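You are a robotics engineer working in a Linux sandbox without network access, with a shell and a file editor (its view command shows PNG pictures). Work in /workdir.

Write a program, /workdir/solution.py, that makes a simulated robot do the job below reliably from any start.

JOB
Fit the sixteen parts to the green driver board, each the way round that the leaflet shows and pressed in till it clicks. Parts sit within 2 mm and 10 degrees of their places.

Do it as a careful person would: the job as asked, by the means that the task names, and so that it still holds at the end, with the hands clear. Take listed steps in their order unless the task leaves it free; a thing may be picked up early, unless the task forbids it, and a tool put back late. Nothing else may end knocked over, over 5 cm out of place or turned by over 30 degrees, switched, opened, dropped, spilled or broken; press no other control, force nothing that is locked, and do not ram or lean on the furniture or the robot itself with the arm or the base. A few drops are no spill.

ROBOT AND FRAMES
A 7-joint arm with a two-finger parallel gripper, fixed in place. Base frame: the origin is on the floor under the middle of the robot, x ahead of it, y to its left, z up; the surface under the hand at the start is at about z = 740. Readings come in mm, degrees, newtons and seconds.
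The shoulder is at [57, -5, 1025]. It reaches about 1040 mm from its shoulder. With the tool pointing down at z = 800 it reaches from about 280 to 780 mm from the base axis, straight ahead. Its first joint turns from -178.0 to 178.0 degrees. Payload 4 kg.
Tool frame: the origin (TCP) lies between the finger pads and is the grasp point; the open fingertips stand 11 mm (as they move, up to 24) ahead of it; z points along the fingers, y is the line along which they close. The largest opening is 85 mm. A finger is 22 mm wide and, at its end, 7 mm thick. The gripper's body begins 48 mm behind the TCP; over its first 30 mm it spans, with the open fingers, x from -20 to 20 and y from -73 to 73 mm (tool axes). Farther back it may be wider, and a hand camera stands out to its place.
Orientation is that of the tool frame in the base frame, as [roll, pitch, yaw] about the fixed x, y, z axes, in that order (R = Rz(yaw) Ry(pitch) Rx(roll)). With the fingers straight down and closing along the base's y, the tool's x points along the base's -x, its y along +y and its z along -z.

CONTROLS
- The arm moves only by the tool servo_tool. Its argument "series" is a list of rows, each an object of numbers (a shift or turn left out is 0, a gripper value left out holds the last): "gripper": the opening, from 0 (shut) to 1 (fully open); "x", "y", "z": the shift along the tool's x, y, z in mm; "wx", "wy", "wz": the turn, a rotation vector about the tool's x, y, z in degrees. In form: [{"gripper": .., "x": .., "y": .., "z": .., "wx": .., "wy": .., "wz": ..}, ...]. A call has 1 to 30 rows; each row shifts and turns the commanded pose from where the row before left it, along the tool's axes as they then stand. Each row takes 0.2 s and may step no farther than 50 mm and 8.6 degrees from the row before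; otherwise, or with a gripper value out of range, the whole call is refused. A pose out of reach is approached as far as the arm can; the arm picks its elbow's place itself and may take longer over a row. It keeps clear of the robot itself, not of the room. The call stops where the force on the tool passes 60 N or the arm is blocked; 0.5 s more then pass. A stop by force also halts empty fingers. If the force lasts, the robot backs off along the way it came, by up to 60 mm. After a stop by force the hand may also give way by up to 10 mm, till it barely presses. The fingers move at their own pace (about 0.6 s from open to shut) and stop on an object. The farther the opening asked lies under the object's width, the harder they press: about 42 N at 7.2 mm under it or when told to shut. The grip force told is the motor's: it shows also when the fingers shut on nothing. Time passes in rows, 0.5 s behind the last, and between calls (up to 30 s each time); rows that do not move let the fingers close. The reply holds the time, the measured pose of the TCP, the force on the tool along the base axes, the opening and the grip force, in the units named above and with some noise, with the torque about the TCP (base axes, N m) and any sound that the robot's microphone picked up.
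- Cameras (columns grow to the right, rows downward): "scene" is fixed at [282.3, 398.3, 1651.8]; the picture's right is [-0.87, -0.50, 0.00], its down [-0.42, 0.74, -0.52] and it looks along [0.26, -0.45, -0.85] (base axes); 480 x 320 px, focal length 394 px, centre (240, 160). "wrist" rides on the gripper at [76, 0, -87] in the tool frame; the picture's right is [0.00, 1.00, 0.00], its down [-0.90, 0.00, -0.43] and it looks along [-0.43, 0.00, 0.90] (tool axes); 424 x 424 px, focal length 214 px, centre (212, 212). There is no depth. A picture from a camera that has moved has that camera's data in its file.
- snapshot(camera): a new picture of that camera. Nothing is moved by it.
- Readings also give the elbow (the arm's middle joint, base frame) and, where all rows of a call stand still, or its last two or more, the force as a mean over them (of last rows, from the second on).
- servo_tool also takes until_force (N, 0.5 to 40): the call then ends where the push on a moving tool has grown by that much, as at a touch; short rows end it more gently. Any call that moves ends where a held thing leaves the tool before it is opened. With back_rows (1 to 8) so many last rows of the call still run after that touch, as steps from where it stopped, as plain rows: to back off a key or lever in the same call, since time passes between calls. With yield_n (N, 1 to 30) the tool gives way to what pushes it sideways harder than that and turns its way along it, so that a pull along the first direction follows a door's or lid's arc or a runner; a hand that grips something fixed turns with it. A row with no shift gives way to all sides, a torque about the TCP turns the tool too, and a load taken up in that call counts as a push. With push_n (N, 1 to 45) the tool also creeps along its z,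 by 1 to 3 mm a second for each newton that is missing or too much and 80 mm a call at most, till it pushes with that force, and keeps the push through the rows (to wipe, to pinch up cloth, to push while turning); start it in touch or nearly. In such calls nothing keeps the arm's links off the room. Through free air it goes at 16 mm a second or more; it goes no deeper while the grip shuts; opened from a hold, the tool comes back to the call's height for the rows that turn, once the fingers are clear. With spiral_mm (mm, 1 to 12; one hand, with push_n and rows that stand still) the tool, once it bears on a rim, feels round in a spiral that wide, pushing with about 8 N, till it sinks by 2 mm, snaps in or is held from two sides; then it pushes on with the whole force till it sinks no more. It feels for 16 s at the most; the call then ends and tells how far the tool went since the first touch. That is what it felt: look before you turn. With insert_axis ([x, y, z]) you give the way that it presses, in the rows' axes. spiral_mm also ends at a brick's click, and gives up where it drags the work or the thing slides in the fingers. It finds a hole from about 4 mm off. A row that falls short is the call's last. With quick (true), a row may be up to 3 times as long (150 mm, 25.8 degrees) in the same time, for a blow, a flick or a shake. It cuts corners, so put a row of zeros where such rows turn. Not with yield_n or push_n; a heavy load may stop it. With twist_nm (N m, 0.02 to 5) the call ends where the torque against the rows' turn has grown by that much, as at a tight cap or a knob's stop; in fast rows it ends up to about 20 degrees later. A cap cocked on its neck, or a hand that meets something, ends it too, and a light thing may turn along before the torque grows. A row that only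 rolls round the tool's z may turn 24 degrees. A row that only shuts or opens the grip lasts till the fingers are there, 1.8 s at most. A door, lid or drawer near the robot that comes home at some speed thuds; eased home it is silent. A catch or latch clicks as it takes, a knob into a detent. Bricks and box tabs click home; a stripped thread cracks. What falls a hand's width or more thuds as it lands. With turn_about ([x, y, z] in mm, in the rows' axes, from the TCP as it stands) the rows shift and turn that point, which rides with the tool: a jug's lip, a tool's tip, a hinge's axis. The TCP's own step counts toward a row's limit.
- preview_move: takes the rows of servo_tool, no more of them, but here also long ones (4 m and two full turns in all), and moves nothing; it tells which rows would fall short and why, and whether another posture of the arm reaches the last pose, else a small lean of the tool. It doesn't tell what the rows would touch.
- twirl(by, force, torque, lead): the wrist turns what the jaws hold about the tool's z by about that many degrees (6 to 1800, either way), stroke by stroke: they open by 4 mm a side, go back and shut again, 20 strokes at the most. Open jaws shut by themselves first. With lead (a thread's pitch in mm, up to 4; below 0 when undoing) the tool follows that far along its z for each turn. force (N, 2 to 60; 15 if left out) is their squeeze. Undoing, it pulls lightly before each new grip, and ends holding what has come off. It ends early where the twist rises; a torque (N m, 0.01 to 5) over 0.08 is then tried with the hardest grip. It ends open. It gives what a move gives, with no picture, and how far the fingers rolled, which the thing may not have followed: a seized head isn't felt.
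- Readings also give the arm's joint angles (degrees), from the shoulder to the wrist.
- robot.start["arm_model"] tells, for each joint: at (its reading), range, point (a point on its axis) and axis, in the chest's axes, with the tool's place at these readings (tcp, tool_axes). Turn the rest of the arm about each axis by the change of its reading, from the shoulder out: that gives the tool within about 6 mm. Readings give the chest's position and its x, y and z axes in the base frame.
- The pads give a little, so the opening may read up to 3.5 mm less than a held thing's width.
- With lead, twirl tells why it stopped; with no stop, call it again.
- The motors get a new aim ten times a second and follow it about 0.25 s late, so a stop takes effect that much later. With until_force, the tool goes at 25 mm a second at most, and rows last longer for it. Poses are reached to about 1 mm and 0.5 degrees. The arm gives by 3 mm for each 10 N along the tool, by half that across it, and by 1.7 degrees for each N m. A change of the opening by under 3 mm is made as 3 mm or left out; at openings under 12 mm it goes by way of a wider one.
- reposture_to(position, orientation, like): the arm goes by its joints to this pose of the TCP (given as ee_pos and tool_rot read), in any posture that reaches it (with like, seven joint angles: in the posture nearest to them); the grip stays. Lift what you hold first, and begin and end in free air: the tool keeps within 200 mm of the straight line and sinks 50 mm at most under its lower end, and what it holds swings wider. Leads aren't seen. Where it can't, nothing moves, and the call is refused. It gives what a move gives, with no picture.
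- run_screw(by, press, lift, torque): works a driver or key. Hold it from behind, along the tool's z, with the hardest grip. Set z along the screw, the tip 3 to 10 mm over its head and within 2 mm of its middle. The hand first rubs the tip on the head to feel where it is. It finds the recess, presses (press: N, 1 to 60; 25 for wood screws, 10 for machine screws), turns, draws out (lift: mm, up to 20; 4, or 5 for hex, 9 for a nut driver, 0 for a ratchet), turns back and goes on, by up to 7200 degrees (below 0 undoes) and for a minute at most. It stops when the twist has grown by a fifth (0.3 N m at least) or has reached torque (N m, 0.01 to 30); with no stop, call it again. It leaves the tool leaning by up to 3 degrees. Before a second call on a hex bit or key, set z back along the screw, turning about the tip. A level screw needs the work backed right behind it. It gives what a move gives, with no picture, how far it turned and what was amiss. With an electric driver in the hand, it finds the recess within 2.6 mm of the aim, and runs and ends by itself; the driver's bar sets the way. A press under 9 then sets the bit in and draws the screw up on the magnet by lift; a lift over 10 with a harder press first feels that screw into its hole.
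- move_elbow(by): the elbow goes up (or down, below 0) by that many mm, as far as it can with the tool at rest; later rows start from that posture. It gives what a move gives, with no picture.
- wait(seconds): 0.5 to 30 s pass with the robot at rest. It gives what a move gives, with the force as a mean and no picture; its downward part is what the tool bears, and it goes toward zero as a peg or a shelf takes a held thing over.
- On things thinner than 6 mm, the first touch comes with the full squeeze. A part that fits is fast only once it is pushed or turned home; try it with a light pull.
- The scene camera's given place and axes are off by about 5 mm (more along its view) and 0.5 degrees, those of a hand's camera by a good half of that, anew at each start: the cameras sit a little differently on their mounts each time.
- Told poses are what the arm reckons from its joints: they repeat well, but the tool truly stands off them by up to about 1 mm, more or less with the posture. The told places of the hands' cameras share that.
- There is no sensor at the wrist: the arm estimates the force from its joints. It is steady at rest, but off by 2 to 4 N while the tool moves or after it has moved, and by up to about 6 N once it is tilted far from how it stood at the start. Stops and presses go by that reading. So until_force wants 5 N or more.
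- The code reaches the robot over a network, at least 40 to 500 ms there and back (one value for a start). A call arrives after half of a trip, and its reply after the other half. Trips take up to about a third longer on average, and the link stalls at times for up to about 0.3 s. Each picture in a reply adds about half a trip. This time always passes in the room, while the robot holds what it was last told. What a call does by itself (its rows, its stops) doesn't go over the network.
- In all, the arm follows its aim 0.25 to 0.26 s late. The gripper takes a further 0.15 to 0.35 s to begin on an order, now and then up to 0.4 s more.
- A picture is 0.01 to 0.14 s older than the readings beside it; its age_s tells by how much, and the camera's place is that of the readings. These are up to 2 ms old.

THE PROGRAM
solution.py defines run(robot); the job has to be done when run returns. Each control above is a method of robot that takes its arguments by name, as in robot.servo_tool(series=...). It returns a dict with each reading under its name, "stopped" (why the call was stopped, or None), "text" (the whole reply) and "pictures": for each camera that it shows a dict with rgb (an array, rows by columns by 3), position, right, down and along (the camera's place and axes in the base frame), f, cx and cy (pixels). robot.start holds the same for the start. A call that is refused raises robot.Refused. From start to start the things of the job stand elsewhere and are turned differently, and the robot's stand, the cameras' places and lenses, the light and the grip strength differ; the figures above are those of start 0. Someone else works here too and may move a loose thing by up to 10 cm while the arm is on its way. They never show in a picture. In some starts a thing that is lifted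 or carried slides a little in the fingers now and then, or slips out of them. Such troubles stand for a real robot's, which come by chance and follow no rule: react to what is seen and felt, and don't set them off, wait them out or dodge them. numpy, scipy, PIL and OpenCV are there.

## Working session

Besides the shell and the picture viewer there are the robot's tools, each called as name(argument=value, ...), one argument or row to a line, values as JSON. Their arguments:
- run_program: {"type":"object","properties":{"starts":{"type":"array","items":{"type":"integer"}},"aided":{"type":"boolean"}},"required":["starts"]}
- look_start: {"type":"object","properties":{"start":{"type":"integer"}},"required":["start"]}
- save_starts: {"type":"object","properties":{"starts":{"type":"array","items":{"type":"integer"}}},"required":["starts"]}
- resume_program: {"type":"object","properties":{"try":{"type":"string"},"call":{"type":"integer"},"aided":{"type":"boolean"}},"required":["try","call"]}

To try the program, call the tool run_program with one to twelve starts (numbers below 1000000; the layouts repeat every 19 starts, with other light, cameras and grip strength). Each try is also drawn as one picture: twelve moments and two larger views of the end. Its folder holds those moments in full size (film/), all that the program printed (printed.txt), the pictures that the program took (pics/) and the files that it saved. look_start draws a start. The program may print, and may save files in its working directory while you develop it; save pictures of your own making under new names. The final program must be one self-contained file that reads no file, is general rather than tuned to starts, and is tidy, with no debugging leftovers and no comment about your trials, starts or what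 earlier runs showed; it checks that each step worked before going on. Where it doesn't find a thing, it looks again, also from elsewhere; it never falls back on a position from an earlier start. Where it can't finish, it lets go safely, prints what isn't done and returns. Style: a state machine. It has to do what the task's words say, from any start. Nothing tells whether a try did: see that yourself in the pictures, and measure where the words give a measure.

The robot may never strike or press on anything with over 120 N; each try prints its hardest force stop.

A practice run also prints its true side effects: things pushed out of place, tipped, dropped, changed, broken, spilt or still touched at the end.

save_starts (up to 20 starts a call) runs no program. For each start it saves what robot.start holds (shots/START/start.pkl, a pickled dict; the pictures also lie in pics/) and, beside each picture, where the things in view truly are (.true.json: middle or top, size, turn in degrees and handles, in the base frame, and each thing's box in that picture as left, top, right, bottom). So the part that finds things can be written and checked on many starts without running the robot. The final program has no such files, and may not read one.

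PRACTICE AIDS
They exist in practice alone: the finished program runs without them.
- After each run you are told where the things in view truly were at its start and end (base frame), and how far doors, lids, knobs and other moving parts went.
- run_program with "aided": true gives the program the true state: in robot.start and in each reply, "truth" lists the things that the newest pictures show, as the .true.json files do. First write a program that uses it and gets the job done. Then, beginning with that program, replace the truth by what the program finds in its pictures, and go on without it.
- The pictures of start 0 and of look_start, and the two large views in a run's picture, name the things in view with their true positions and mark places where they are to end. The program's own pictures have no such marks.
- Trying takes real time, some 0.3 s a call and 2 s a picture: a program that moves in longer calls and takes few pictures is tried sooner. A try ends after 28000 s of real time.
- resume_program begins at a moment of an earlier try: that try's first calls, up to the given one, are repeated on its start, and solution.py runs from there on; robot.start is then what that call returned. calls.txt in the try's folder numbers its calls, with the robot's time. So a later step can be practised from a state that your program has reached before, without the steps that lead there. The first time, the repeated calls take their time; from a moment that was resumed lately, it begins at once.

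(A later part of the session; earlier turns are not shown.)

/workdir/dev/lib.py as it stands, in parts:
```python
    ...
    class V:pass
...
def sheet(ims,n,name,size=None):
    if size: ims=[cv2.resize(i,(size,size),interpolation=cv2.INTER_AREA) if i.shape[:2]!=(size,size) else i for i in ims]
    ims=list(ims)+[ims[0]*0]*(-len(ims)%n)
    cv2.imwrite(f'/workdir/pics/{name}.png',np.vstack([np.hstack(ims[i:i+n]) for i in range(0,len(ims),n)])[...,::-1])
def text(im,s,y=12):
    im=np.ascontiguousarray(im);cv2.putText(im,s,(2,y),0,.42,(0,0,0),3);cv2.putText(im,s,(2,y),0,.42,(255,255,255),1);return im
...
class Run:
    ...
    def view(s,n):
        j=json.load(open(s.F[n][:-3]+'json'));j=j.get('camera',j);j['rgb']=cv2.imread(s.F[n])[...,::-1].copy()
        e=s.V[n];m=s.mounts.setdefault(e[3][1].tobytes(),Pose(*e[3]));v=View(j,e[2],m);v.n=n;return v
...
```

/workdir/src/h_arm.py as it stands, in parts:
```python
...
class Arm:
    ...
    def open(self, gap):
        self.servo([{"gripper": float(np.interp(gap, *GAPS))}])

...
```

```bash
cd /workdir; cat src/h_arm.py src/i_grasp.py
```

```text
# --------------------------------------------------------------------------- the arm's reach and the room it needs

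UPPER_ARM, FOREARM, HAND = 421.0, 314.4, 309.5
SHOULDER = np.array([60.0, 0.0, 1025.0])
LIMITS = np.array([175, 126, 175, 145, 175, 117, 175.0])


def signed_angle(a, b, axis):
    return np.degrees(np.arctan2((np.cross(a, b) * axis).sum(-1), (a * b).sum(-1)))


def postures(axes, origins):
    """For tool poses: the joint angles, with the elbow up and the wrist bent either way, and how awkward they are."""
    hand = axes[:, :, 2]
    line = origins - HAND * hand - SHOULDER
    span = np.linalg.norm(line, axis=1, keepdims=True)
    line = line / span
    up = (Z - line * line[:, 2:]) / np.sqrt(1.0001 - line[:, 2:] ** 2)
    along = np.clip((UPPER_ARM ** 2 - FOREARM ** 2 + span ** 2) / (2 * span), -UPPER_ARM + 0.1, UPPER_ARM - 0.1)
    upper = line * along + up * np.sqrt(UPPER_ARM ** 2 - along ** 2)
    upper, fore, span = upper / UPPER_ARM, (line * span - upper) / FOREARM, span[:, 0]
    wrist_axis = np.cross(fore, hand)

    def bend(a, b):
        return np.degrees(np.arccos(np.clip((a * b).sum(1), -1, 1)))

    joints = np.c_[np.degrees(np.arctan2(line[:, 1], line[:, 0])), bend(upper, Z), 0 * span, bend(upper, fore),
                   signed_angle(np.cross(upper, fore), wrist_axis, -fore), bend(fore, hand),
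                   signed_angle(wrist_axis, -axes[:, :, 1], -hand)]
    flipped = joints * (1, 1, 1, 1, 1, -1, 1) - np.sign(joints) * (0, 0, 0, 0, 180, 0, 180)
    joints = np.stack([joints, flipped])
    room = LIMITS - np.abs(joints)
    bent = np.minimum(np.abs(joints[..., 5:6]) / 25, 1)
    room[..., 4::2] = room[..., 4::2] * bent + 25 * (1 - bent)
    cost = ((np.maximum(22 - room, 0) / 12) ** 2).sum(2) + (bent[..., 0] * joints[..., 4] / 110) ** 4
    cost += 2 * (1 - bent[..., 0]) + (np.maximum(span - 685, 0) / 25) ** 2
    return joints, np.where((room.min(2) > 5) & (span > 300) & (span < 722), cost, np.inf)


def awkwardness(axes, origins):
    return postures(axes, origins)[1].min(0)


def strain_along(axes, origins, start):
    """How awkward the joints get as they follow these poses from the start angles."""
    (joints, costs), total = postures(axes, origins), 0
    for step in range(1, len(axes)):
        jumps = np.abs(joints[:, step] - start)[:, 4:].sum(1)
        start, total = joints[jumps.argmin(), step], total + min(costs[jumps.argmin(), step], 25) / (len(axes) - 1) + 12 * (jumps.min() > 220)
    return total


def pointing_down(yaw, lean=(0, 0, 0)):
    """Tool axes: the fingers down and the camera on the side of yaw, then turned by the level rotation vector lean."""
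    return turn(lean) @ turn(yaw * Z) @ np.diag([1.0, -1.0, -1.0])


def yaw_and_lean(axes):
    lean = swing(-Z, axes[:, 2])
    side = lean.T @ axes[:, 0]
    return math.degrees(math.atan2(side[1], side[0])), turn_of(lean)


def leaning(angle, bearing):
    """The lean that points the fingers towards this bearing."""
    return angle * (turn(bearing * Z) @ -Y)


def bearing_of(point):
    return math.degrees(math.atan2(point[1], point[0] - SHOULDER[0]))


def lattice(solids, step):
    """Points on the surfaces of boxes."""
    points = []
    for solid in solids:
        grid = np.stack(np.meshgrid(*(np.linspace(a, b, 1 + math.ceil((b - a) / step)) for a, b in zip(solid.lo, solid.hi))), -1).reshape(-1, 3)
        grid = grid[((grid == solid.lo) | (grid == solid.hi)).any(1)]
        if solid.form == "round":
            grid[:, :2] *= (np.abs(grid[:, :2]).max(1) / np.maximum(np.linalg.norm(grid[:, :2], axis=1), 1))[:, None]
        points.append(grid)
    return np.vstack(points).astype("f4")


@functools.cache
def hand_points(gap, slack, sparse=False):
    """Points on the fingers, as they open from this gap by slack on each side, and on the rest of the hand."""
    inner, outer, tip = gap / 2, gap / 2 + slack, pad_tip(gap)
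    fingers = pair(lambda s: [Solid("grey", 11, (s * inner, s * (outer + 7)), (tip - 27, tip)),
                              Solid("black", 7.5, (s * (outer + 7), s * (outer + 14.5)), (tip - 27, tip - 7))])
    rest = [*pair(lambda s: [Solid("black", 11, (s * inner, s * (outer + 17)), (-18, tip - 27))]),
            Solid("black", 20, min(outer + 34, 73), (-48, -18)), Solid("black", 20, 73, (-95, -48)),
            Solid("black", (-55, -20), 18, (-122, -85)), Solid("black", (20, 98), 22, (-117, -85)), Solid("black", (30, 81), 45, (-168, -145))]
    wrist = [Solid("black", 38, 38, (-145, -90), "round"), Solid("white", 47, 47, (-355, -145), "round")]
    if sparse:
        return lattice(fingers, 999), np.vstack([lattice(rest, 999), *(solid.tips()[::3] for solid in wrist)]).astype("f4")
    return lattice(fingers, 3.2), np.vstack([lattice(rest, 9.5), lattice(wrist, 19)])


class Obstacles:
    """The relief, widened a little for the fingers and more for the rest of the hand."""

    def __init__(self, relief):
        self.exact, self.fine, self.coarse = relief, relief.widened(1), relief.widened(5)

    @staticmethod
    def room(relief, points, axes, origins):
        """For each pose, how far these points stay above the relief."""
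        axes, origins, step = axes.astype("f4"), origins.astype("f4"), 1 + 150000 // len(points)
        return np.concatenate([np.zeros(0)] + [relief.clearance(points @ axes[i:i + step].transpose(0, 2, 1) + origins[i:i + step, None])
                                               for i in range(0, len(axes), step)])


def routes(start, joints, goal, points, obstacles, margin):
    """Lists of tool poses that lead from start to goal with the points a margin above the obstacles, the easiest first."""
    (yaw, lean), (last_yaw, last_lean) = yaw_and_lean(start.R), yaw_and_lean(goal.R)
    ends = np.array([[bearing_of(p.t), math.hypot(*(p.t - SHOULDER)[:2]), p.t[2]] for p in (start, goal)])
    shortest, options = (last_yaw - yaw + 180) % 360 - 180, []
    for spin, (inward, upright) in itertools.product((shortest, shortest - math.copysign(360, shortest)), ((0, 0), (60, 1), (150, 1), (-80, 1))):
        count = 1 + int(max(abs(spin) / 7, np.linalg.norm(last_lean - lean) / 7, np.linalg.norm(goal.t - start.t) / 25, 8 * (inward != 0)))
        share = np.linspace(0, 1, count + 1)
        bulge = np.sin(math.pi * share)
        axes = np.array([pointing_down(yaw + s * spin, (lean + s * (last_lean - lean)) * (1 - upright * b)) for s, b in zip(share, bulge)])
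        bearing, radius, z = (ends[0] + share[:, None] * (ends[1] - ends[0]) - np.outer(bulge, inward * Y)).T
        origins = np.c_[SHOULDER[0] + radius * np.cos(np.radians(bearing)), radius * np.sin(np.radians(bearing)), z]
        options.append((count / 10 + abs(inward) / 30 + upright + strain_along(axes, origins, joints), axes, origins))
    for _, axes, origins in sorted(options, key=lambda option: option[0]):
        lift = np.maximum(margin - obstacles.room(obstacles.coarse, points, axes, origins), 0)
        needed = ndimage.maximum_filter1d(np.where(lift > 0, origins[:, 2] + lift, 0), 3)
        origins[:, 2] = np.maximum(origins[:, 2], np.minimum(np.maximum.accumulate(needed), np.maximum.accumulate(needed[::-1])[::-1]))
        if lift.max() < 250:
            yield [Pose(R, t) for R, t in zip(axes, origins)] + [goal]


# --------------------------------------------------------------------------- moving the arm

GAPS = ((0, 5.9, 10.1, 16.8, 26.1, 37.8, 50.7, 67.9, 84.6), (0, 0.06, 0.12, 0.2, 0.3, 0.45, 0.6, 0.8, 1))
OPEN = GAPS[0][-1]
TOUCH = 6.0


class Arm:
    """The robot's controls, with the commanded pose (aim) and the latest readings."""

    def __init__(self, robot):
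        self.robot, self.reply = robot, robot.start
        self.aim, self.mount, self.clicks = self.measured(), Pose(), 0

    @property
    def gap(self):
        return self.reply["finger_gap"]

    def measured(self):
        return Pose(Rotation.from_euler("xyz", self.reply["tool_rot"], degrees=True).as_matrix(), self.reply["ee_pos"])

    def note(self, reply):
        self.reply = reply
        self.clicks += "snap" in str(reply.get("heard"))
        return not reply["stopped"]

    def servo(self, rows, **options):
        return self.note(self.robot.servo_tool(series=rows, **options))

    def rows(self, poses, step, angle=8):
        """Rows of at most step mm that lead through the poses, in tenths as the robot takes them, and the aim after each."""
        rows, aims = [], [self.aim]
        for pose in poses:
            count = math.ceil(max(np.linalg.norm(pose.t - aims[-1].t) / step, aims[-1].angle_to(pose) / angle) - 0.02)
            for left in range(count, 0, -1):
                rest = aims[-1].inv() @ pose
                row = np.round(np.r_[rest.t, turn_of(rest.R)] / left, 1)
                rows.append(dict(zip(("x", "y", "z", "wx", "wy", "wz"), row.tolist())))
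                aims.append(aims[-1] @ Pose(turn(row[3:]), row[:3]))
        return rows, aims

    def can_follow(self, poses):
        stride = 1 + len(poses) // 28
        rows = self.rows(poses[::-stride][::-1], 500, 90)[0]
        with contextlib.suppress(self.robot.Refused):
            return not rows or "short" not in self.robot.preview_move(series=rows)["text"]
        return False

    def follow(self, poses, step=40, rest=1, gap=None, **options):
        """Moves through the poses and rests for some rows. Tells whether the last one was reached."""
        rows, aims = self.rows(poses, step)
        rows, aims = rows + [{"x": 0.0} for _ in range(rest)], aims[1:] + aims[-1:] * rest
        if gap is not None and rows:
            rows[0]["gripper"] = float(np.interp(gap, *GAPS))
        for first in range(0, len(rows), 30):
            if not self.servo(rows[first:first + 30], **options):
                self.aim = self.measured()
                return False
            self.aim = aims[first:first + 30][-1]
        if rest > 1 and np.linalg.norm(self.measured().t - self.aim.t) > 2 or self.measured().angle_to(self.aim) > 4:
            self.servo([{"x": 0.0}] * 3)
        error = self.aim.inv() @ self.measured()
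        if np.linalg.norm(error.t) > (5 if rest > 1 else 12) or error.angle_to(Pose()) > 4:
            self.aim = self.measured()
            return False
        if rest > 1 and not options:
            self.aim = self.aim @ Pose(turn(turn_of(error.R) / 3), error.t / 3)
        return True

    def shift(self, shift, step=15, **options):
        return self.follow([self.aim.shifted(shift)], step, **options)

    def travel(self, goal, obstacles, load=None, gap=None, margin=14):
        """Goes to a pose over the obstacles, with the points of a held part (in the tool frame) as load."""
        points = np.vstack([*hand_points(round(max(self.gap, gap or 0) / 4) * 4, 2), *([] if load is None else [load])]).astype("f4")
        for last in (False, True):
            poses = next(filter(self.can_follow, itertools.islice(routes(self.aim, self.reply["joint angles"], goal, points, obstacles, margin), 4)), None)
            if poses and (poses[0].t[2] < self.aim.t[2] + 6 or self.follow(poses[:1], 25, rest=0)) and self.follow(poses, rest=2, gap=gap):
                return True
            if last or load is not None and self.gap < 2.5:
                return False
            self.reposture(goal, points, obstacles)

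    def reposture(self, goal, points, obstacles):
        """Rises well clear of everything and takes, by the joints, the usual posture above the goal."""
        stops = []
        for pose in (self.aim, goal):
            inward = SHOULDER[:2] + unit((pose.t - SHOULDER)[:2]) * np.clip(np.linalg.norm((pose.t - SHOULDER)[:2]), 420, 560)
            stops.append(Pose(pose.R, (*inward, max(pose.t[2], BOARD_TOP + 110 - (points @ pose.R[2]).min()))))
        self.shift(np.clip(25 - obstacles.coarse.clearance(self.aim @ points), 0, 70) * Z)
        self.follow(stops[:1])
        yaw, lean = yaw_and_lean(goal.R)
        for axes in (goal.R, pointing_down(yaw, lean / 2), pointing_down(bearing_of(goal.t))):
            joints, awkward = postures(axes[None], stops[1].t[None])
            if np.isfinite(awkward.min()):
                with contextlib.suppress(self.robot.Refused):
                    angles = Rotation.from_matrix(axes).as_euler("xyz", degrees=True)
                    self.note(self.robot.reposture_to(position=stops[1].t.tolist(), orientation=angles.tolist(), like=joints[awkward.argmin(), 0].tolist()))
                    self.aim = self.measured()
                    return

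    def reach(self, goal, step=4, **options):
        """Moves gently to a pose, until it touches something."""
        return self.follow([goal], step, until_force=TOUCH, **options)

    def trim(self, goal, point):
        """Brings a point of the tool frame level with its place at the goal. The arm moves in steps of a mm, so tilts do the rest."""
        for _ in range(4):
            tool = self.measured()
            error, lever = (goal @ point - tool @ point) * (1, 1, 0), tool.R[2] @ point
            if np.linalg.norm(error) < 0.16:
                break
            if np.linalg.norm((goal.t - tool.t)[:2]) > 0.75:
                self.reach(Pose(goal.R, self.aim.t + (goal.t - tool.t) * (0.8, 0.8, 0)), rest=2)
            elif abs(lever) > 12:
                self.reach(Pose(turn(np.degrees(np.cross(Z, error) / lever)) @ self.aim.R, self.aim.t), rest=2)

    def withdraw(self, shift):
        """Moves away from something that the tool has pressed on, and takes the pose that it gets to as its aim."""
        self.shift(shift * 0.4, 4, rest=0)
        self.shift(shift * 0.6, rest=2)
        self.aim = self.measured()

    def open(self, gap):
        self.servo([{"gripper": float(np.interp(gap, *GAPS))}])

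    def push(self, direction, force, rows=12, **options):
        """Presses along a direction with this force. Tells whether something clicked."""
        clicks = self.clicks
        self.servo([{"x": 0.0}] * rows, push_n=force, insert_axis=(self.aim.R.T @ direction).tolist(), **options)
        self.aim = self.measured()
        return self.clicks > clicks

    def look(self):
        """A wrist picture, taken when the arm has come to rest."""
        before = self.measured()
        for _ in range(3):
            view = View(self.robot.snapshot(camera="wrist")["pictures"]["wrist"], self.gap, self.mount)
            if np.linalg.norm(view.tool.t - before.t) < 0.7 and view.tool.angle_to(before) < 0.5:
                break
            before = view.tool
        return view


# --------------------------------------------------------------------------- choosing grasps

BARRIER = 3.0
REGRASP = 6.0
WIDE, NARROW = 5.0, 2.5

# The closing axis, the box between the two faces that the pads can bear on, and a cost.
FUSE_GRIPS = [(0, Solid("", 9.4, 2, (6.1, 19)), 0), (1, Solid("", 9.4, 2.2, (8, 19)), 1)]
GRIPS = {
    "controller": [(1, Solid("", 18.6, 9, (6, 10.1)), 0), (0, Solid("", (-23.8, 21.7), 4, (8.4, 12.5)), 3)],
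    "chip": [(1, Solid("", 16.7, 8.2, (0, 6.8)), 0), (0, Solid("", 17.8, 6.9, (6, 10.2)), 1.5)],
< truncated lines 292-336 >
..., turn(roll * Z)
            spots = np.stack(np.meshgrid(*(np.linspace(-s / 2, s / 2, 1 if i == axis else 2 + int(s / 1.5)) * (i != axis) for i, s in enumerate(size))), -1).reshape(-1, 3)
            pitch = 0.8 if np.delete(size, axis).min() < 7 and kind != "capacitor" else 2.2
            across, back = (grid.ravel() for grid in np.meshgrid(np.arange(-15, 16, 3.0), np.arange(-8, 14, pitch)))
            for angle, side in itertools.product(np.arange(0, 360, 7.5), (0, 180)):
                axes = np.roll(np.eye(3), 1 - axis, 1) @ turn(angle * Y) @ turn(side * Z)
                inset = np.minimum(11 - np.abs(spots @ axes[:, 0] + across[:, None]), back[:, None] - spots @ axes[:, 2])
                bearing = np.clip(inset - 0.5, 1e-6, 1)
                bearing /= bearing.sum(1, keepdims=True)
                contact, depth = bearing @ spots, inset.max(1)
                spread = np.sqrt(np.maximum(bearing @ (spots ** 2).sum(1) - (contact ** 2).sum(1), 0))
                costs = cost + 5 / (spread + 1) + 4 / np.clip(depth, 1, 8) + 0.12 * np.linalg.norm(np.delete(contact + centre, axis, 1)[:, :-1], axis=1)
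                costs += 0.04 * np.linalg.norm(contact + centre - weight_middle(kind), axis=1)
                origins = centre - np.outer(across, axes[:, 0]) - np.outer(pad_tip(size[axis]) - back, axes[:, 2])
                good = (depth > 2.2) & (costs < costs.min() + 3)
                groups.append((np.tile(rolled @ axes, (good.sum(), 1, 1)), origins[good] @ rolled.T, np.full(good.sum(), size[axis].round(1)),
                               costs[good], np.full(good.sum(), len(groups))))
        self.axes, self.origins, self.widths, self.costs, self.families = (np.concatenate(column) for column in zip(*groups))
        self.on_level = np.array([self.handling(pose, None, WIDE) for pose, _ in stands(kind)], "f4")

    def handling(self, pose, obstacles, slack, chosen=slice(None), **options):
        return handling(pose.R @ self.axes[chosen], pose @ self.origins[chosen], self.widths[chosen], obstacles, slack, **options)


grasps_of = functools.cache(Grasps)


def handling(axes, origins, widths, obstacles, slack, thorough=True, lift=40):
    """The costs of tool poses at which the fingers open or shut; inf where the hand has no room or cannot reach.

    Without obstacles the ground is the plane z = 0, anywhere within reach.
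    """
    tilt, slope = np.degrees(np.arccos(np.clip(-axes[:, 2, 2], -1, 1))), np.degrees(np.arcsin(np.minimum(np.abs(axes[:, 2, 1]), 1)))
    costs = np.where((tilt < 63) & (slope < 46), (tilt / 36) ** 2 + (slope / 24) ** 2, np.inf)
    if obstacles:
        live = np.isfinite(costs)
        costs[live] += 0.5 * np.maximum(*(awkwardness(axes[live], origins[live] + height * Z) for height in (0, lift)))
    passes = (True, False) if obstacles and thorough else (True,)
    for width, sparse in itertools.product(np.unique(widths), passes):
        live = np.nonzero(np.isfinite(costs) & (widths == width))[0]
        fingers, rest = hand_points(width, slack, sparse)
        if obstacles:
            gap, room, elbow_room = (obstacles.room(relief, points, axes[live], origins[live]) for relief, points in (
                (obstacles.fine, fingers), (obstacles.coarse, rest), (obstacles.coarse, hand_points(width, slack, True)[0])))
        else:
            gap, room = ((axes[live, 2] @ points.T).min(1) + origins[live, 2] for points in (fingers, rest))
            elbow_room = gap
        costs[live[(gap < -0.8) | (room < 5)]] = np.inf
        if sparse == passes[-1]:
            costs[live] += 0.35 * np.maximum(2.2 - gap, 0) ** 2 + (np.maximum(16 - room, 0) / 8) ** 2 + 0.25 * np.clip(-elbow_room, 0, 3)
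    return costs


def entry_pose(socket, twin):
    """The pose on the board down to which the fingers bring a part."""
    return Pose(twin, socket.mouth.t - Z * (BARRIER if socket.kind in MODULE_TOPS else 6))


class Plan:
    """What each grasp still costs until the part is in the socket, setting it down to change the grasp where that helps."""

    def __init__(self, socket, board, obstacles):
        self.socket, self.kind, self.board, self.grasps = socket, socket.kind, board, grasps_of(socket.kind)
        grasps, shaky = self.grasps, np.array([cost for _, cost in stands(self.kind)])
        self.after = finish = np.min([grasps.handling(board @ entry_pose(socket, twin), obstacles, 0, lift=30) for twin in twins(self.kind)], 0)
        for _ in range(3):
            self.from_stand = REGRASP + shaky + (grasps.on_level + (grasps.costs + self.after)).min(1)
            self.after = np.minimum(finish, (grasps.on_level + self.from_stand[:, None]).min(0))

    def first_grasp(self, pose, obstacles, doubt):
        """The best grasp on a part at this pose, as (cost, tool pose in the part's frame, width, slack), or None."""
        grasps, options = self.grasps, []
        prospect = grasps.costs + self.after + doubt * RANDOM.random(grasps.families.max() + 1)[grasps.families]
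        for slack, extra in ((WIDE, 0), (NARROW, 1.5)):
            costs = prospect + extra + grasps.handling(pose, obstacles, slack, thorough=False)
            for chosen in np.array_split(np.argsort(costs)[:np.isfinite(costs).sum()], 12):
                if len(chosen) and (not options or costs[chosen[0]] < min(option[0] for option in options)):
                    exact = prospect[chosen] + extra + grasps.handling(pose, obstacles, slack, chosen)
                    best = chosen[exact.argmin()]
                    options.append((exact.min(), Pose(grasps.axes[best], grasps.origins[best]), grasps.widths[best], slack))
        return min((option for option in options if np.isfinite(option[0])), key=lambda option: option[0], default=None)

    def entry(self, hold, width, obstacles):
        """The cost and the twin with which a part that sits at hold in the tool goes into the socket."""
        tools = [self.board @ entry_pose(self.socket, twin) @ hold.inv() for twin in twins(self.kind)]
        costs = handling(np.array([t.R for t in tools]), np.array([t.t + 1.5 * Z for t in tools]), np.full(len(tools), width), obstacles, 0, lift=25)
        return costs.min(), twins(self.kind)[costs.argmin()]

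    def staging(self, hold, width, spots, obstacles, doubt):
        """The cost and the pose at which to set down a held part for a better grasp."""
        grasps, tool, options = self.grasps, hold.inv(), [(math.inf, None)]
        poses = [pose for pose, _ in stands(self.kind)]
        costs = self.from_stand + doubt * RANDOM.random(len(poses)) + handling(
            np.array([p.R @ tool.R for p in poses]), np.array([p @ tool.t + 1.5 * Z for p in poses]), np.full(len(poses), width), None, WIDE)
        for stand in np.argsort(costs)[:min(3, np.isfinite(costs).sum())]:
            places = [Pose(turn(yaw * Z), spot) @ poses[stand] for spot in spots for yaw in range(0, 360, 15)]
            axes, origins = np.array([p.R for p in places]), np.array([p.t for p in places])
            total = handling(axes @ tool.R, origins + axes @ tool.t + 1.5 * Z, np.full(len(places), width), obstacles, WIDE)
            prospect = grasps.on_level[stand] + grasps.costs + self.after
            order = np.argsort(prospect)[:np.isfinite(prospect).sum()]
            nexts = order[np.sort(np.unique(grasps.families[order], return_index=True)[1])[:10]]
            total += np.min([grasps.costs[g] + self.after[g] + handling(axes @ grasps.axes[g], origins + axes @ grasps.origins[g], np.full(
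                len(places), grasps.widths[g]), obstacles, WIDE, thorough=False) for g in nexts], 0)
            total += REGRASP + stands(self.kind)[stand][1] + np.repeat(np.linspace(0, 0.6, len(spots)), 24) + doubt * RANDOM.random(len(places))
            options.append((total.min(), places[total.argmin()]))
        return min(options, key=lambda option: option[0])


def rough_grasp(part, obstacles, doubt):
    """A level squeeze across the part as it lies, good enough to move it: (cost, tool pose in its frame, width, slack) or None."""
    points, middle = part.pose @ lattice(part.shape.solids, 2.5), part.pose @ weight_middle(part.kind)
    options = []
    for yaw in range(0, 360, 15):
        closing = pointing_down(yaw)[:, 1]
        extents = [np.ptp(points @ turn(skewed * Z) @ closing) for skewed in (0, -12, 12)]
        width, centre = 2.0 * math.ceil(extents[0] / 2), (points @ closing).min() + extents[0] / 2
        axes = np.repeat([pointing_down(yaw) @ turn(lean * Y) for lean in range(-50, 51, 10)], 9, 0)
        tips = middle + (centre - middle @ closing) * closing + axes[:, :, 0] * np.tile(np.arange(-12, 13, 3), 11)[:, None]
        origins = tips + axes[:, :, 2] * (5 - pad_tip(width))
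        origins[:, 2] += np.maximum(0.4 - obstacles.room(obstacles.fine, hand_points(width, NARROW)[0], axes, origins), 0)
        local = (points - origins[:, None]) @ axes
        inset = np.minimum(11 - np.abs(local[..., 0]), pad_tip(width) - local[..., 2])
        depth = np.minimum(*(np.where(side * local[..., 1] > width / 4, inset, -9).max(1) for side in (1, -1)))
        share = np.clip(inset, 0, 1).mean(1)
        costs = np.where(depth > 1.8, 8 / np.clip(depth, 1, 8) + 3 * (1 - share) + 12 * (extents[0] / min(extents) - 1) + width / 15, np.inf)
        live = np.isfinite(costs)
        costs[live] += handling(axes[live], origins[live], np.full(live.sum(), width), obstacles, NARROW)
        best = costs.argmin()
        options.append((costs[best] + doubt * RANDOM.random(), part.pose.inv() @ Pose(axes[best], origins[best]), width, NARROW))
    return min((option for option in options if np.isfinite(option[0])), key=lambda option: option[0], default=None)


def free_spots(ground, obstacles, near, count=8):
    """Level places with room around them and in easy reach, the best first."""
    heights = obstacles.exact.under(FIELD).astype("f4")
    disc = cv2.getStructuringElement(cv2.MORPH_ELLIPSE, (17, 17))
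    around = cv2.dilate(heights, cv2.getStructuringElement(cv2.MORPH_ELLIPSE, (45, 45))) - heights
    level = (cv2.dilate(heights, disc) - cv2.erode(heights, disc) < 1) & (heights < FOAM + 1) & ~grow(~ground.open, 18)
    costs = np.abs(np.linalg.norm(FIELD - SHOULDER[:2], axis=2) - 490) / 50 + np.linalg.norm(FIELD - near[:2], axis=2) / 250 + np.minimum(around, 35) / 20
    costs, spots = np.where(level, costs, np.inf), []
    while len(spots) < count and np.isfinite(costs.min()):
        cell = np.unravel_index(costs.argmin(), costs.shape)
        spots.append(np.array([*FIELD[cell], heights[cell]]))
        costs[np.linalg.norm(FIELD - FIELD[cell], axis=2) < 60] = np.inf
    return spots


def setting_down(tool, points, spots, width, obstacles):
    """A tool pose, turned only about the vertical, that sets a held part with these points down on one of the spots."""
    lowest = (np.vstack([points, hand_points(width, WIDE, True)[0]]) @ tool.R[2]).min()
    axes = np.array([turn(yaw * Z) @ tool.R for _ in spots for yaw in range(0, 360, 15)])
    origins = np.repeat(spots, 24, 0) - (axes @ points.mean(0)) * (1, 1, 0) - lowest * Z
    costs = handling(axes, origins + Z, np.full(len(axes), width), obstacles, WIDE) + np.repeat(np.linspace(0, 1, len(spots)), 24)
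    best = (costs - np.einsum("nij,ij->n", axes, tool.R) / 4).argmin()
    return Pose(axes[best], origins[best])


def poking(point, obstacles, near):
    """The pose, near these axes if it can be, at which the shut fingertips bear on a point from above; None if there is none."""
    leans = [0 * Z] + [leaning(angle, bearing_of(point) + side) for angle in (10, 20, 30, 42) for side in (0, 45, -45)]
    axes = np.array([pointing_down(yaw_and_lean(near)[0] + yaw, lean) for lean in leans for yaw in range(0, 360, 15)])
    lowest = np.c_[np.clip(axes[:, 2, :2] * -10, -1, 1) * (11, 7), np.full(len(axes), pad_tip(0))]
    origins = point - np.einsum("nij,nj->ni", axes, lowest)
    costs = handling(axes, origins, np.zeros(len(axes)), obstacles, 0, lift=25) + 12 * (1 + axes[:, 2, 2]) - np.einsum("nij,ij->n", axes, near) / 4
    return Pose(axes[costs.argmin()], origins[costs.argmin()]) if np.isfinite(costs.min()) else None


def dragging(part, ground, obstacles, doubt):
    """A level shift that takes the part to more open ground without running it into anything."""
    points, options = part.pose @ lattice(part.shape.solids, 4), [(math.inf, None)]
    ring = np.array([turn(bearing * Z) @ X * radius for bearing in range(0, 360, 20) for radius in (14, 22, 30)])
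    for bearing, length in itertools.product(range(0, 360, 20), (20, 35, 55)):
        shift = turn(bearing * Z) @ X * length
        place = part.middle + shift
        path = points + np.linspace(0.1, 1, 10)[:, None, None] * shift
        if obstacles.exact.clearance(path).min() > -2 and ground.is_open(place + ring * 1.5).all():
            crowding = np.clip(obstacles.exact.under(place + ring) - obstacles.exact.under(path[-1]).min(), 0, 6).mean()
            options.append((crowding + max(np.linalg.norm(place[:2]) - 650, 0) / 40 + length / 80 + doubt * RANDOM.random() / 3, shift))
    return min(options, key=lambda option: option[0])[1]


def viewpoint(place, obstacles, start, earlier, distance):
    """A tool pose from which the camera sees a place from a new side, at least this far off and not far from start."""
    leans = [0 * Z] + [leaning(angle, bearing_of(place)) for angle in (15, 30, 42)]
    turns = np.array([pointing_down(yaw, lean) for lean in leans for yaw in np.arange(0, 360, 30) + RANDOM.uniform(0, 30)] + [start.R])
    lines = np.array([CAMERA_IN_TOOL.R @ unit(np.array([u, v, 1])) for u in (0, -0.45, 0.45) for v in (-0.15, -0.4, -0.62)])
    axes, rays = np.repeat(turns, len(lines), 0), (turns @ lines.T).transpose(0, 2, 1).reshape(-1, 3)
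    axes, rays = axes[rays[:, 2] < -0.62], rays[rays[:, 2] < -0.62]
    points = np.vstack(hand_points(OPEN, 0, True))
    lowest = ((points - CAMERA_IN_TOOL.t) @ axes[:, 2].T).min(0)
    lengths = np.maximum((max(BOARD_TOP + 22, place[2] + 25) - lowest - place[2]) / -rays[:, 2], distance)
    axes, rays, lengths = np.tile(axes, (2, 1, 1)), np.tile(rays, (2, 1)), np.r_[lengths, lengths + 25]
    origins = place - rays * lengths[:, None] - axes @ CAMERA_IN_TOOL.t
    costs = lengths / 50 + 0.4 * awkwardness(axes, origins + 15 * Z) + np.linalg.norm(origins - start.t, axis=1) / 400
    costs += np.arccos(np.clip((np.einsum("nij,ij->n", axes, start.R) - 1) / 2, -1, 1)) / 3
    costs += 4 * (obstacles.exact.clearance(place - rays[:, None] * np.arange(20, 110, 3)[:, None]) < 6)
    for view in earlier:
        costs += 3 * np.exp(-(np.degrees(np.arccos(np.clip(rays @ unit(place - view.camera.t), -1, 1))) / 40) ** 2)
    for best in np.argsort(costs)[:np.isfinite(costs).sum()]:
        pose = Pose(axes[best], origins[best])
        if obstacles.coarse.clearance(pose @ np.vstack(hand_points(OPEN, 0))) > 12:
            return pose
    return None
```

```bash
cd /workdir; sed -n 10,58p src/i_grasp.py; cat dev/lib.py | head -70; grep -v -E "push_n': [159]}|scan|cannot" runs/026_start11/x.txt | cut -c1-100 | sed -n '27,110p'
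```

```text
FUSE_GRIPS = [(0, Solid("", 9.4, 2, (6.1, 19)), 0), (1, Solid("", 9.4, 2.2, (8, 19)), 1)]
GRIPS = {
    "controller": [(1, Solid("", 18.6, 9, (6, 10.1)), 0), (0, Solid("", (-23.8, 21.7), 4, (8.4, 12.5)), 3)],
    "chip": [(1, Solid("", 16.7, 8.2, (0, 6.8)), 0), (0, Solid("", 17.8, 6.9, (6, 10.2)), 1.5)],
    "capacitor": [(1, Solid("", 0.5, 7.8, (6, 29.6)), 0)],
    "power module": [(1, Solid("", 18.6, 10.15, (6, 10.3)), 0), (0, Solid("", 21.15, 10, (8.5, 10.3)), 3)],
    "driver": [(0, Solid("", 7.55, 9.9, (6, 10.2)), 0), (1, Solid("", 7.5, 10.05, (6, 10.2)), 0.6)],
    "plug": [(0, Solid("", 7.8, (-7.35, 5.3), (6.1, 19.7)), 0), (1, Solid("", 7.8, (-7.35, 5.3), (6.1, 19.7)), 0.2),
             (2, Solid("", 6.8, 3.8, (0, 20)), 0.5)],
    "relay": [(1, Solid("", 14.2, 6.25, (6.2, 31.7)), 0), (0, Solid("", 14.2, 6.25, (6.2, 31.7)), 0.5), (2, Solid("", 11, 4, (0, 31.7)), 2)],
    "yellow fuse": FUSE_GRIPS,
    "red fuse": FUSE_GRIPS,
}
MODULE_TOPS = {"controller": (0, 0, 11.2), "chip": (0, 0, 10.3), "power module": (0, 0, 17), "driver": (0, 2.5, 20.6)}


def weight_middle(kind):
    solids = SHAPES[kind].solids
    volumes = [np.prod(s.hi - s.lo) * (1 if s.form == "box" and not s.pins else 0.6) for s in solids]
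    return np.average([(s.lo + s.hi) / 2 for s in solids], 0, volumes)


@functools.cache
def stands(kind):
    """The poses in which a part stays when it is set down on the plane z = 0, each with a cost for being shaky."""
    shape, middle, found = SHAPES[kind], weight_middle(kind), []
    if kind == "capacitor":
        downs = [(turn(roll * Z) @ X, 20) for roll in range(0, 360, 15)] + [(Z, 20)]
    else:
        downs = []
        for down in shape.hull.equations[:, :3]:
            heights = (shape.tips - middle) @ down
            feet = ((shape.tips - middle) @ swing(down, -Z).T)[heights > heights.max() - 0.25, :2]
            margin = -spatial.ConvexHull(feet, qhull_options="QJ").equations[:, 2].max()
            downs.append((down, math.degrees(math.atan2(margin, heights.max()))))
    for down, steadiness in sorted(downs, key=lambda d: -d[1]):
        if steadiness > 3 and all(angle_between(down, -pose.R[2]) > 12 for pose, _ in found):
            axes = swing(down, -Z)
            found.append((Pose(axes, [*-(axes @ middle)[:2], -(shape.tips @ axes[2]).min()]), 2 * max(12 / steadiness - 1, 0)))
    return found


class Grasps:
    """Many ways to hold one kind of part: tool axes and origins in the part's frame, widths and costs."""

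    def __init__(self, kind):
        groups = []
        for (axis, faces, cost), roll in itertools.product(GRIPS[kind], range(0, 180, 15) if kind == "capacitor" else [0]):
            size, centre, rolled = faces.hi - faces.lo, (faces.hi + faces.lo) / 2, turn(roll * Z)
import glob,os,pickle,json,sys,time
os.environ.setdefault('OPENBLAS_NUM_THREADS','1')
for _f in sorted(glob.glob('/workdir/src/*.py')): exec(compile(open(_f).read(),_f,'exec'))
def overlay(view,shape,pose,half=36,scale=4,col=(255,255,0),rot=False):
    uv,_=view.project(pose@shape.middle);l,t=(uv-half).astype(int)
    pad=cv2.copyMakeBorder(view.rgb,200,200,200,200,0);l=int(np.clip(l,-190,540));t=int(np.clip(t,-190,540))
    im=cv2.resize((255*(pad[t+200:t+200+2*half,l+200:l+200+2*half]/255.)**.8).astype('u1'),None,fx=scale,fy=scale,interpolation=cv2.INTER_CUBIC)
    class V:pass
    v=Lens(view.camera,view.f*scale,(1,1));v.centre=(view.centre-(l,t))*scale
    lab,_=shape.draw(v,pose,(0,0,im.shape[1],im.shape[0]))
    rnd=np.array([s.form=='round' for s in shape.solids]+[False])[lab//FACES]&(lab%FACES>1);lab=np.where(rnd,lab//FACES*FACES+2,lab)
    pins=np.array([bool(s.pins) for s in shape.solids]+[False])[lab//FACES];lab=np.where(pins,lab//FACES*FACES,lab)
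    e=(lab!=np.roll(lab,1,0))|(lab!=np.roll(lab,1,1));im[e]=(im[e]*.5+np.array(col)*.5).astype('u1')
    return im[::-1,::-1] if rot else im
def sheet(ims,n,name,size=None):
    if size: ims=[cv2.resize(i,(size,size),interpolation=cv2.INTER_AREA) if i.shape[:2]!=(size,size) else i for i in ims]
    ims=list(ims)+[ims[0]*0]*(-len(ims)%n)
    cv2.imwrite(f'/workdir/pics/{name}.png',np.vstack([np.hstack(ims[i:i+n]) for i in range(0,len(ims),n)])[...,::-1])
def text(im,s,y=12):
    im=np.ascontiguousarray(im);cv2.putText(im,s,(2,y),0,.42,(0,0,0),3);cv2.putText(im,s,(2,y),0,.42,(255,255,255),1);return im
np.set_printoptions(precision=2,suppress=True,linewidth=170)
def load(d):
    D=pickle.load(open(d+'/log.pkl','rb'))
    for l in D['log']:
        if l['pic']['rgb'].ndim<3: l['pic']['rgb']=cv2.imdecode(l['pic']['rgb'],1)
    return D
def mosaic(views,z,x0=380,x1=1000,y0=-560,y1=700,s=1.2):
    yy,xx=np.meshgrid(np.arange(y1,y0,-1/s),np.arange(x1,x0,-1/s));W=np.dstack([xx,yy,xx*0+z]);best=xx*0;out=np.zeros((*xx.shape,3),'u1')
    for v in views:
        uv,d=v.project(W);u,w=(uv-.5).astype('f4').transpose(2,0,1)
        ok=cv2.remap((~grow(np.isfinite(v.fingers),6)).astype('u1'),u,w,0)>0;sc=ok/np.linalg.norm(W-v.camera.t,axis=-1)
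        m=sc>best;out[m]=cv2.remap(v.rgb,u,w,cv2.INTER_CUBIC)[m];best=np.maximum(best,sc)
    return out
DATA={int(d.split('start')[1]):d for d in glob.glob('/workdir/runs/00[789]_start*')}
KIND={'controller module':'controller','pulse timer chip':'chip','power module':'power module','capacitor':'capacitor','motor driver':'driver','terminal plug':'plug','relay':'relay','red fuse':'red fuse','yellow fuse':'yellow fuse'}
def pmap(f,xs):
    import multiprocessing as mp
    with mp.get_context('fork').Pool(2) as p: return p.map(f,xs,1)
def pk(p): return (p.R,p.t)
def outline(view,bodies,scale=2,im=None,col=(255,255,0)):
    if im is None: im=cv2.resize((255*(view.rgb/255.)**.8).astype('u1'),None,fx=scale,fy=scale,interpolation=cv2.INTER_CUBIC)
    v=Lens(view.camera,view.f*scale,im.shape[1::-1]);v.centre=view.centre*scale
    for sh,p in bodies:
        w=sh.window(v,p,2)
        if w is None: continue
        m=(sh.draw(v,p,w)[0]>=0).astype('u1');e=m>cv2.erode(m,np.ones((3,3),'u1'));c=im[w[1]:w[3],w[0]:w[2]];c[e]=(c[e]*.4+np.array(col)*.6).astype('u1')
    return im
def calib(s,_c={}):
    if not _c:_c.update(pickle.load(open('/workdir/dev/cal2.pkl','rb')))
    return [Pose(*p) for p in _c[s]]
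def world(s):
    D=load(DATA[s]);b,m=calib(s);vs=[View(l['pic'],l['gap'],m) for l in D['log'] if l['tag']=='survey'];T=find_tray(vs);G=Ground(vs,T,find_leaflet(vs,T))
    socks=[(k.shape,b@k.mouth) for k in SOCKETS];rel=G.relief.with_bodies([(BOARD_SHAPE,b)]+socks);close={}
    for l in D['log']:
        if isinstance(l['tag'],tuple): close.setdefault(l['tag'],[]).append(View(l['pic'],l['gap'],m))
    return D,b,vs,G,socks,rel,close
def instances(kind):
    M={}
    for o in pickle.load(open('/workdir/dev/inst.pkl','rb')):
        if o['k']==kind:
            m=M.setdefault(o['s'],calib(o['s'])[1]);yield o,[View({**p,'rgb':cv2.imdecode(p['rgb'],1)},g,m) for p,g in o['views']],Pose(*o['pose'])
class Run:
    "a traced run: views by call number, estimates, truth"
    def __init__(s,d):
        s.d='/workdir/runs/'+d;s.EV,s.S=pickle.load(open(s.d+'/ev.pkl','rb'));s.V={e[1]:e for e in s.EV if e[0]=='view'};s.mounts={}
        s.F=dict(zip([int(l.split()[0]) for l in open(s.d+'/calls.txt') if l.strip().endswith('snapshot')],sorted(glob.glob(s.d+'/pics/*_wrist.png'),key=lambda f:int(f.split('/')[-1].split('_')[0]))[1:]))
    def view(s,n):
        j=json.load(open(s.F[n][:-3]+'json'));j=j.get('camera',j);j['rgb']=cv2.imread(s.F[n])[...,::-1].copy()
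        e=s.V[n];m=s.mounts.setdefault(e[3][1].tobytes(),Pose(*e[3]));v=View(j,e[2],m);v.n=n;return v
    def get(s,tag,n): return [e for e in s.EV if e[0]==tag and (e[1]==n or isinstance(e[1],list) and e[1][-1]==n)]
#149 t209 INSERT 
    #152 servo {'push_n': 15} [633.7 165.5 798.6] F [-4.9 -1.6 14.3] gap 18.5  
#152 t215 SEAT 
    #153 servo {'push_n': 24} [633.8 165.7 796.6] F [-7.3 -1.5 23.6] gap 18.5  snap
    #154 servo {'push_n': 2} [633.8 165.7 796.7] F [2.5 0.7 2.3] gap 18.5  
#154 t220 RELEASE 
#157 t225 VERIFY 
   #160 seen [ 0.2 -0.2 -3.7] [-0.2 -0.3  0.4] sup1017 mis0.43
   #160 seen [ 0.2 -0.1 -3.6] [ 0.4 -0.2  0.3] sup1013 mis0.43
   board 2 [ 0.1 -0.   0.3] [ 0.1 -0.2 -0. ] mis0.15
   #163 seen [ 0.2  0.1 -4.4] [ 3.6 -0.4 -0.6] sup183 mis0.34
   #163 seen [ 0.1  0.2 -4. ] [ 1.6 -0.   0.3] sup210 mis0.46
   board 3 [-0.1  0.   0.1] [ 0.  -0.2  0.1] mis0.16
   #167 seen [ 0.1  0.2 -4.7] [ 2.9  0.3 -0. ] sup218 mis0.41
   #167 seen [ 0.  -0.1 -4.3] [0.1 0.1 0.2] sup235 mis0.47
#167 t237 PRESS 
    #171 servo {'push_n': 22} [634.3 167.9 800.2] F [-9.4 -1.7 22.4] gap 0.0  
    #172 servo {'push_n': 32} [634.3 168.  800. ] F [-11.9  -2.4  32.5] gap 0.0  
#175 t253 VERIFY 
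   #178 seen [ 0.6 -0.1 -4.6] [-1.5 -1.5  0.5] sup1136 mis0.70
   #178 seen [ 0.7 -0.  -4.5] [-1.  -1.7  0.3] sup1135 mis0.69
   board 2 [0.  0.  0.1] [ 0.  -0.1 -0. ] mis0.16
   #182 seen [-0.2 -1.2 -7. ] [-2.1 -1.  -0.4] sup432 mis0.54
   #182 seen [-0.3  1.4 -3.3] [3.2 0.4 0.3] sup31 mis1.05
#182 t267 CHOOSE 
#182 t267 INSPECT ('chip', 1)
   study chip 2 [695.4 295.9 760. ] tilt0 sup1103 mis0.21 lead0.21 so0.96
   study chip 3 [695.2 296.  760.1] tilt0 sup932 mis0.25 lead0.18 so0.95
#194 t294 PICK 
   grasp 3.1 w16.4 s5.0 tilt+0
    #201 repos  [568.  236.3 893.8] F [-0.8 -0.9  0.5] gap 85.3  
   #205 seen [ 0.3 -0.9 -0.2] sup1026 mis0.28
#211 t319 WEIGH 
   #212 hand [-0.1  0.  -0.8] [ 0.4  0.1 -0.5] sup828 mis0.33 gap 16.8 
#212 t319 CARRY 
   #215 hand [ 4.7  0.3 -2.2] [-0.4 55.9  0.6] sup-84 mis0.15 gap 16.8 MOVED
   board 1 [ 0.2  0.3 -1.2] [-0.2  0.2  0.1] mis0.13
      offset [-9.21, 0.01, 34.75] [ 1.1 56.3 -0.8] F [-0.2 -0.4  1.3]
#215 t324 ALIGN 
#216 t326 PUT_ASIDE 
#224 t339 INSPECT ('chip', 1)
   study chip 2 [375.4 396.5 744.7] tilt0 sup587 mis0.25 lead0.23 so0.62
   study chip 3 [375.4 395.7 745.5] tilt0 sup547 mis0.24 lead0.26 so0.64
#234 t358 PICK 
   grasp 2.9 w16.4 s5.0 tilt+0
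   #237 seen [-0.4 -0.5  0.1] sup662 mis0.37
#243 t373 WEIGH 
   #244 hand [0.  0.1 0.3] [ 0.5 -0.  -0.5] sup759 mis0.22 gap 16.8 
#244 t373 CARRY 
   #247 hand [-6.9  0.1 -5.1] [ 0.4 37.5 -0.3] sup-52 mis0.24 gap 16.8 MOVED
   board 1 [-1.4 -0.5  0.9] [-0.1 -0.   0. ] mis0.14
      offset [3.12, 0.96, 36.0] [ 0.2 37.5 -0.2] F [ 0.  -0.8  1.3]
#247 t378 ALIGN 
#248 t380 PUT_ASIDE 
#256 t394 INSPECT ('chip', 1)
   study chip 2 [376.2 406.4 746.5] tilt2 sup643 mis0.28 lead0.26 so0.55
   study chip 3 [376.1 407.  746. ] tilt0 sup512 mis0.28 lead0.30 so0.65
#267 t406 PICK 
   grasp 2.8 w16.4 s5.0 tilt+0
   #271 seen [ 0.6  1.2 -0.3] sup523 mis0.48
#277 t426 WEIGH 
   #278 hand [0.1 0.1 0.5] [ 0.4  0.  -0.4] sup736 mis0.30 gap 16.8 
#278 t426 CARRY 
   #281 hand [0.1 0.2 0.6] [ 0.4  0.  -0.4] sup-252 mis0.37 gap 16.8 
   board 1 [ 1.4  0.4 -0.5] [ 0.2 -0.3 -0.1] mis0.07
      offset [-0.53, -0.44, 29.62] [-0.5 -0.1  0.3] F [-0.8  0.3  1. ]
#281 t431 ALIGN 
   #283 hand [-4.3  0.  -6.3] [ 0.7 36.9 -0.4] sup126 mis0.25 gap 16.8 MOVED
      offset [0.69, 0.59, 11.97] [-0.4 37.   0.4] F [-1.7 -0.4  1.1]
#284 t436 PUT_ASIDE 
#292 t450 INSPECT ('chip', 1)
   study chip 2 [375.9 404.3 745.6] tilt3 sup839 mis0.25 lead0.22 so0.42
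    #306 repos  [387.4 447.7 911.3] F [-1.1 -2.6  1.6] gap 85.3  
   study chip 3 [375.9 404.4 745.5] tilt2 sup696 mis0.24 lead0.28 so0.50
#309 t484 PICK 
   grasp 3.6 w16.4 s5.0 tilt-9
   rough 4.4 w36.0 tilt+0
   #313 seen [ 0.1 -0.3 -0. ] sup612 mis0.11
#319 t503 PUT_ASIDE 
    #324 servo  [377.  399.5 765.2] F [-1.8 -0.1  1.1] gap 35.9 stopped in row 12: TOUCH 
#327 t514 INSPECT ('chip', 1)
   study chip 2 [377.7 401.9 741.6] tilt83 sup-46 mis0.71 lead1.00 so0.37
#335 t525 CHOOSE 
#335 t525 SEEK ('chip', 1)
```

```bash
cd /workdir; sed -n 70,90p dev/lib.py; cat > dev/q1.py <<'E'
exec(open('dev/lib.py').read())
ims=[]
for d,rng in (('026_start9',(400,416)),('026_start11',(326,336))):
    R=Run(d);ns=[n for n in R.V if rng[0]<=n<=rng[1]]
    for n in ns[:3]:
        v=R.view(n);t=[(x['name'],x['centre'],x['tilt']) for x in (R.V[n][4] or []) if 'chip' in x['name']];print(n,t)
        ims.append(text(v.rgb,'%s #%d'%(d,n)))
sheet(ims,3,'q1')
E
python3 dev/q1.py
```

```text
    def get(s,tag,n): return [e for e in s.EV if e[0]==tag and (e[1]==n or isinstance(e[1],list) and e[1][-1]==n)]
    def truth(s,n,name): return [t for t in s.V[n][4] or [] if KIND.get(t['name'],t['name'])==name]
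    def state(s,n): return s.S[max(k for k in s.S if k!='ground' and k<=n)]
401 [('pulse timer chip', [388.0, 364.0, 763.0], 4)]
409 [('pulse timer chip', [388.0, 364.0, 745.0], 0)]
412 [('pulse timer chip', [388.0, 364.0, 745.0], 0)]
330 [('pulse timer chip', [377.0, 400.0, 745.0], 0)]
335 [('pulse timer chip', [377.0, 400.0, 745.0], 0)]
```

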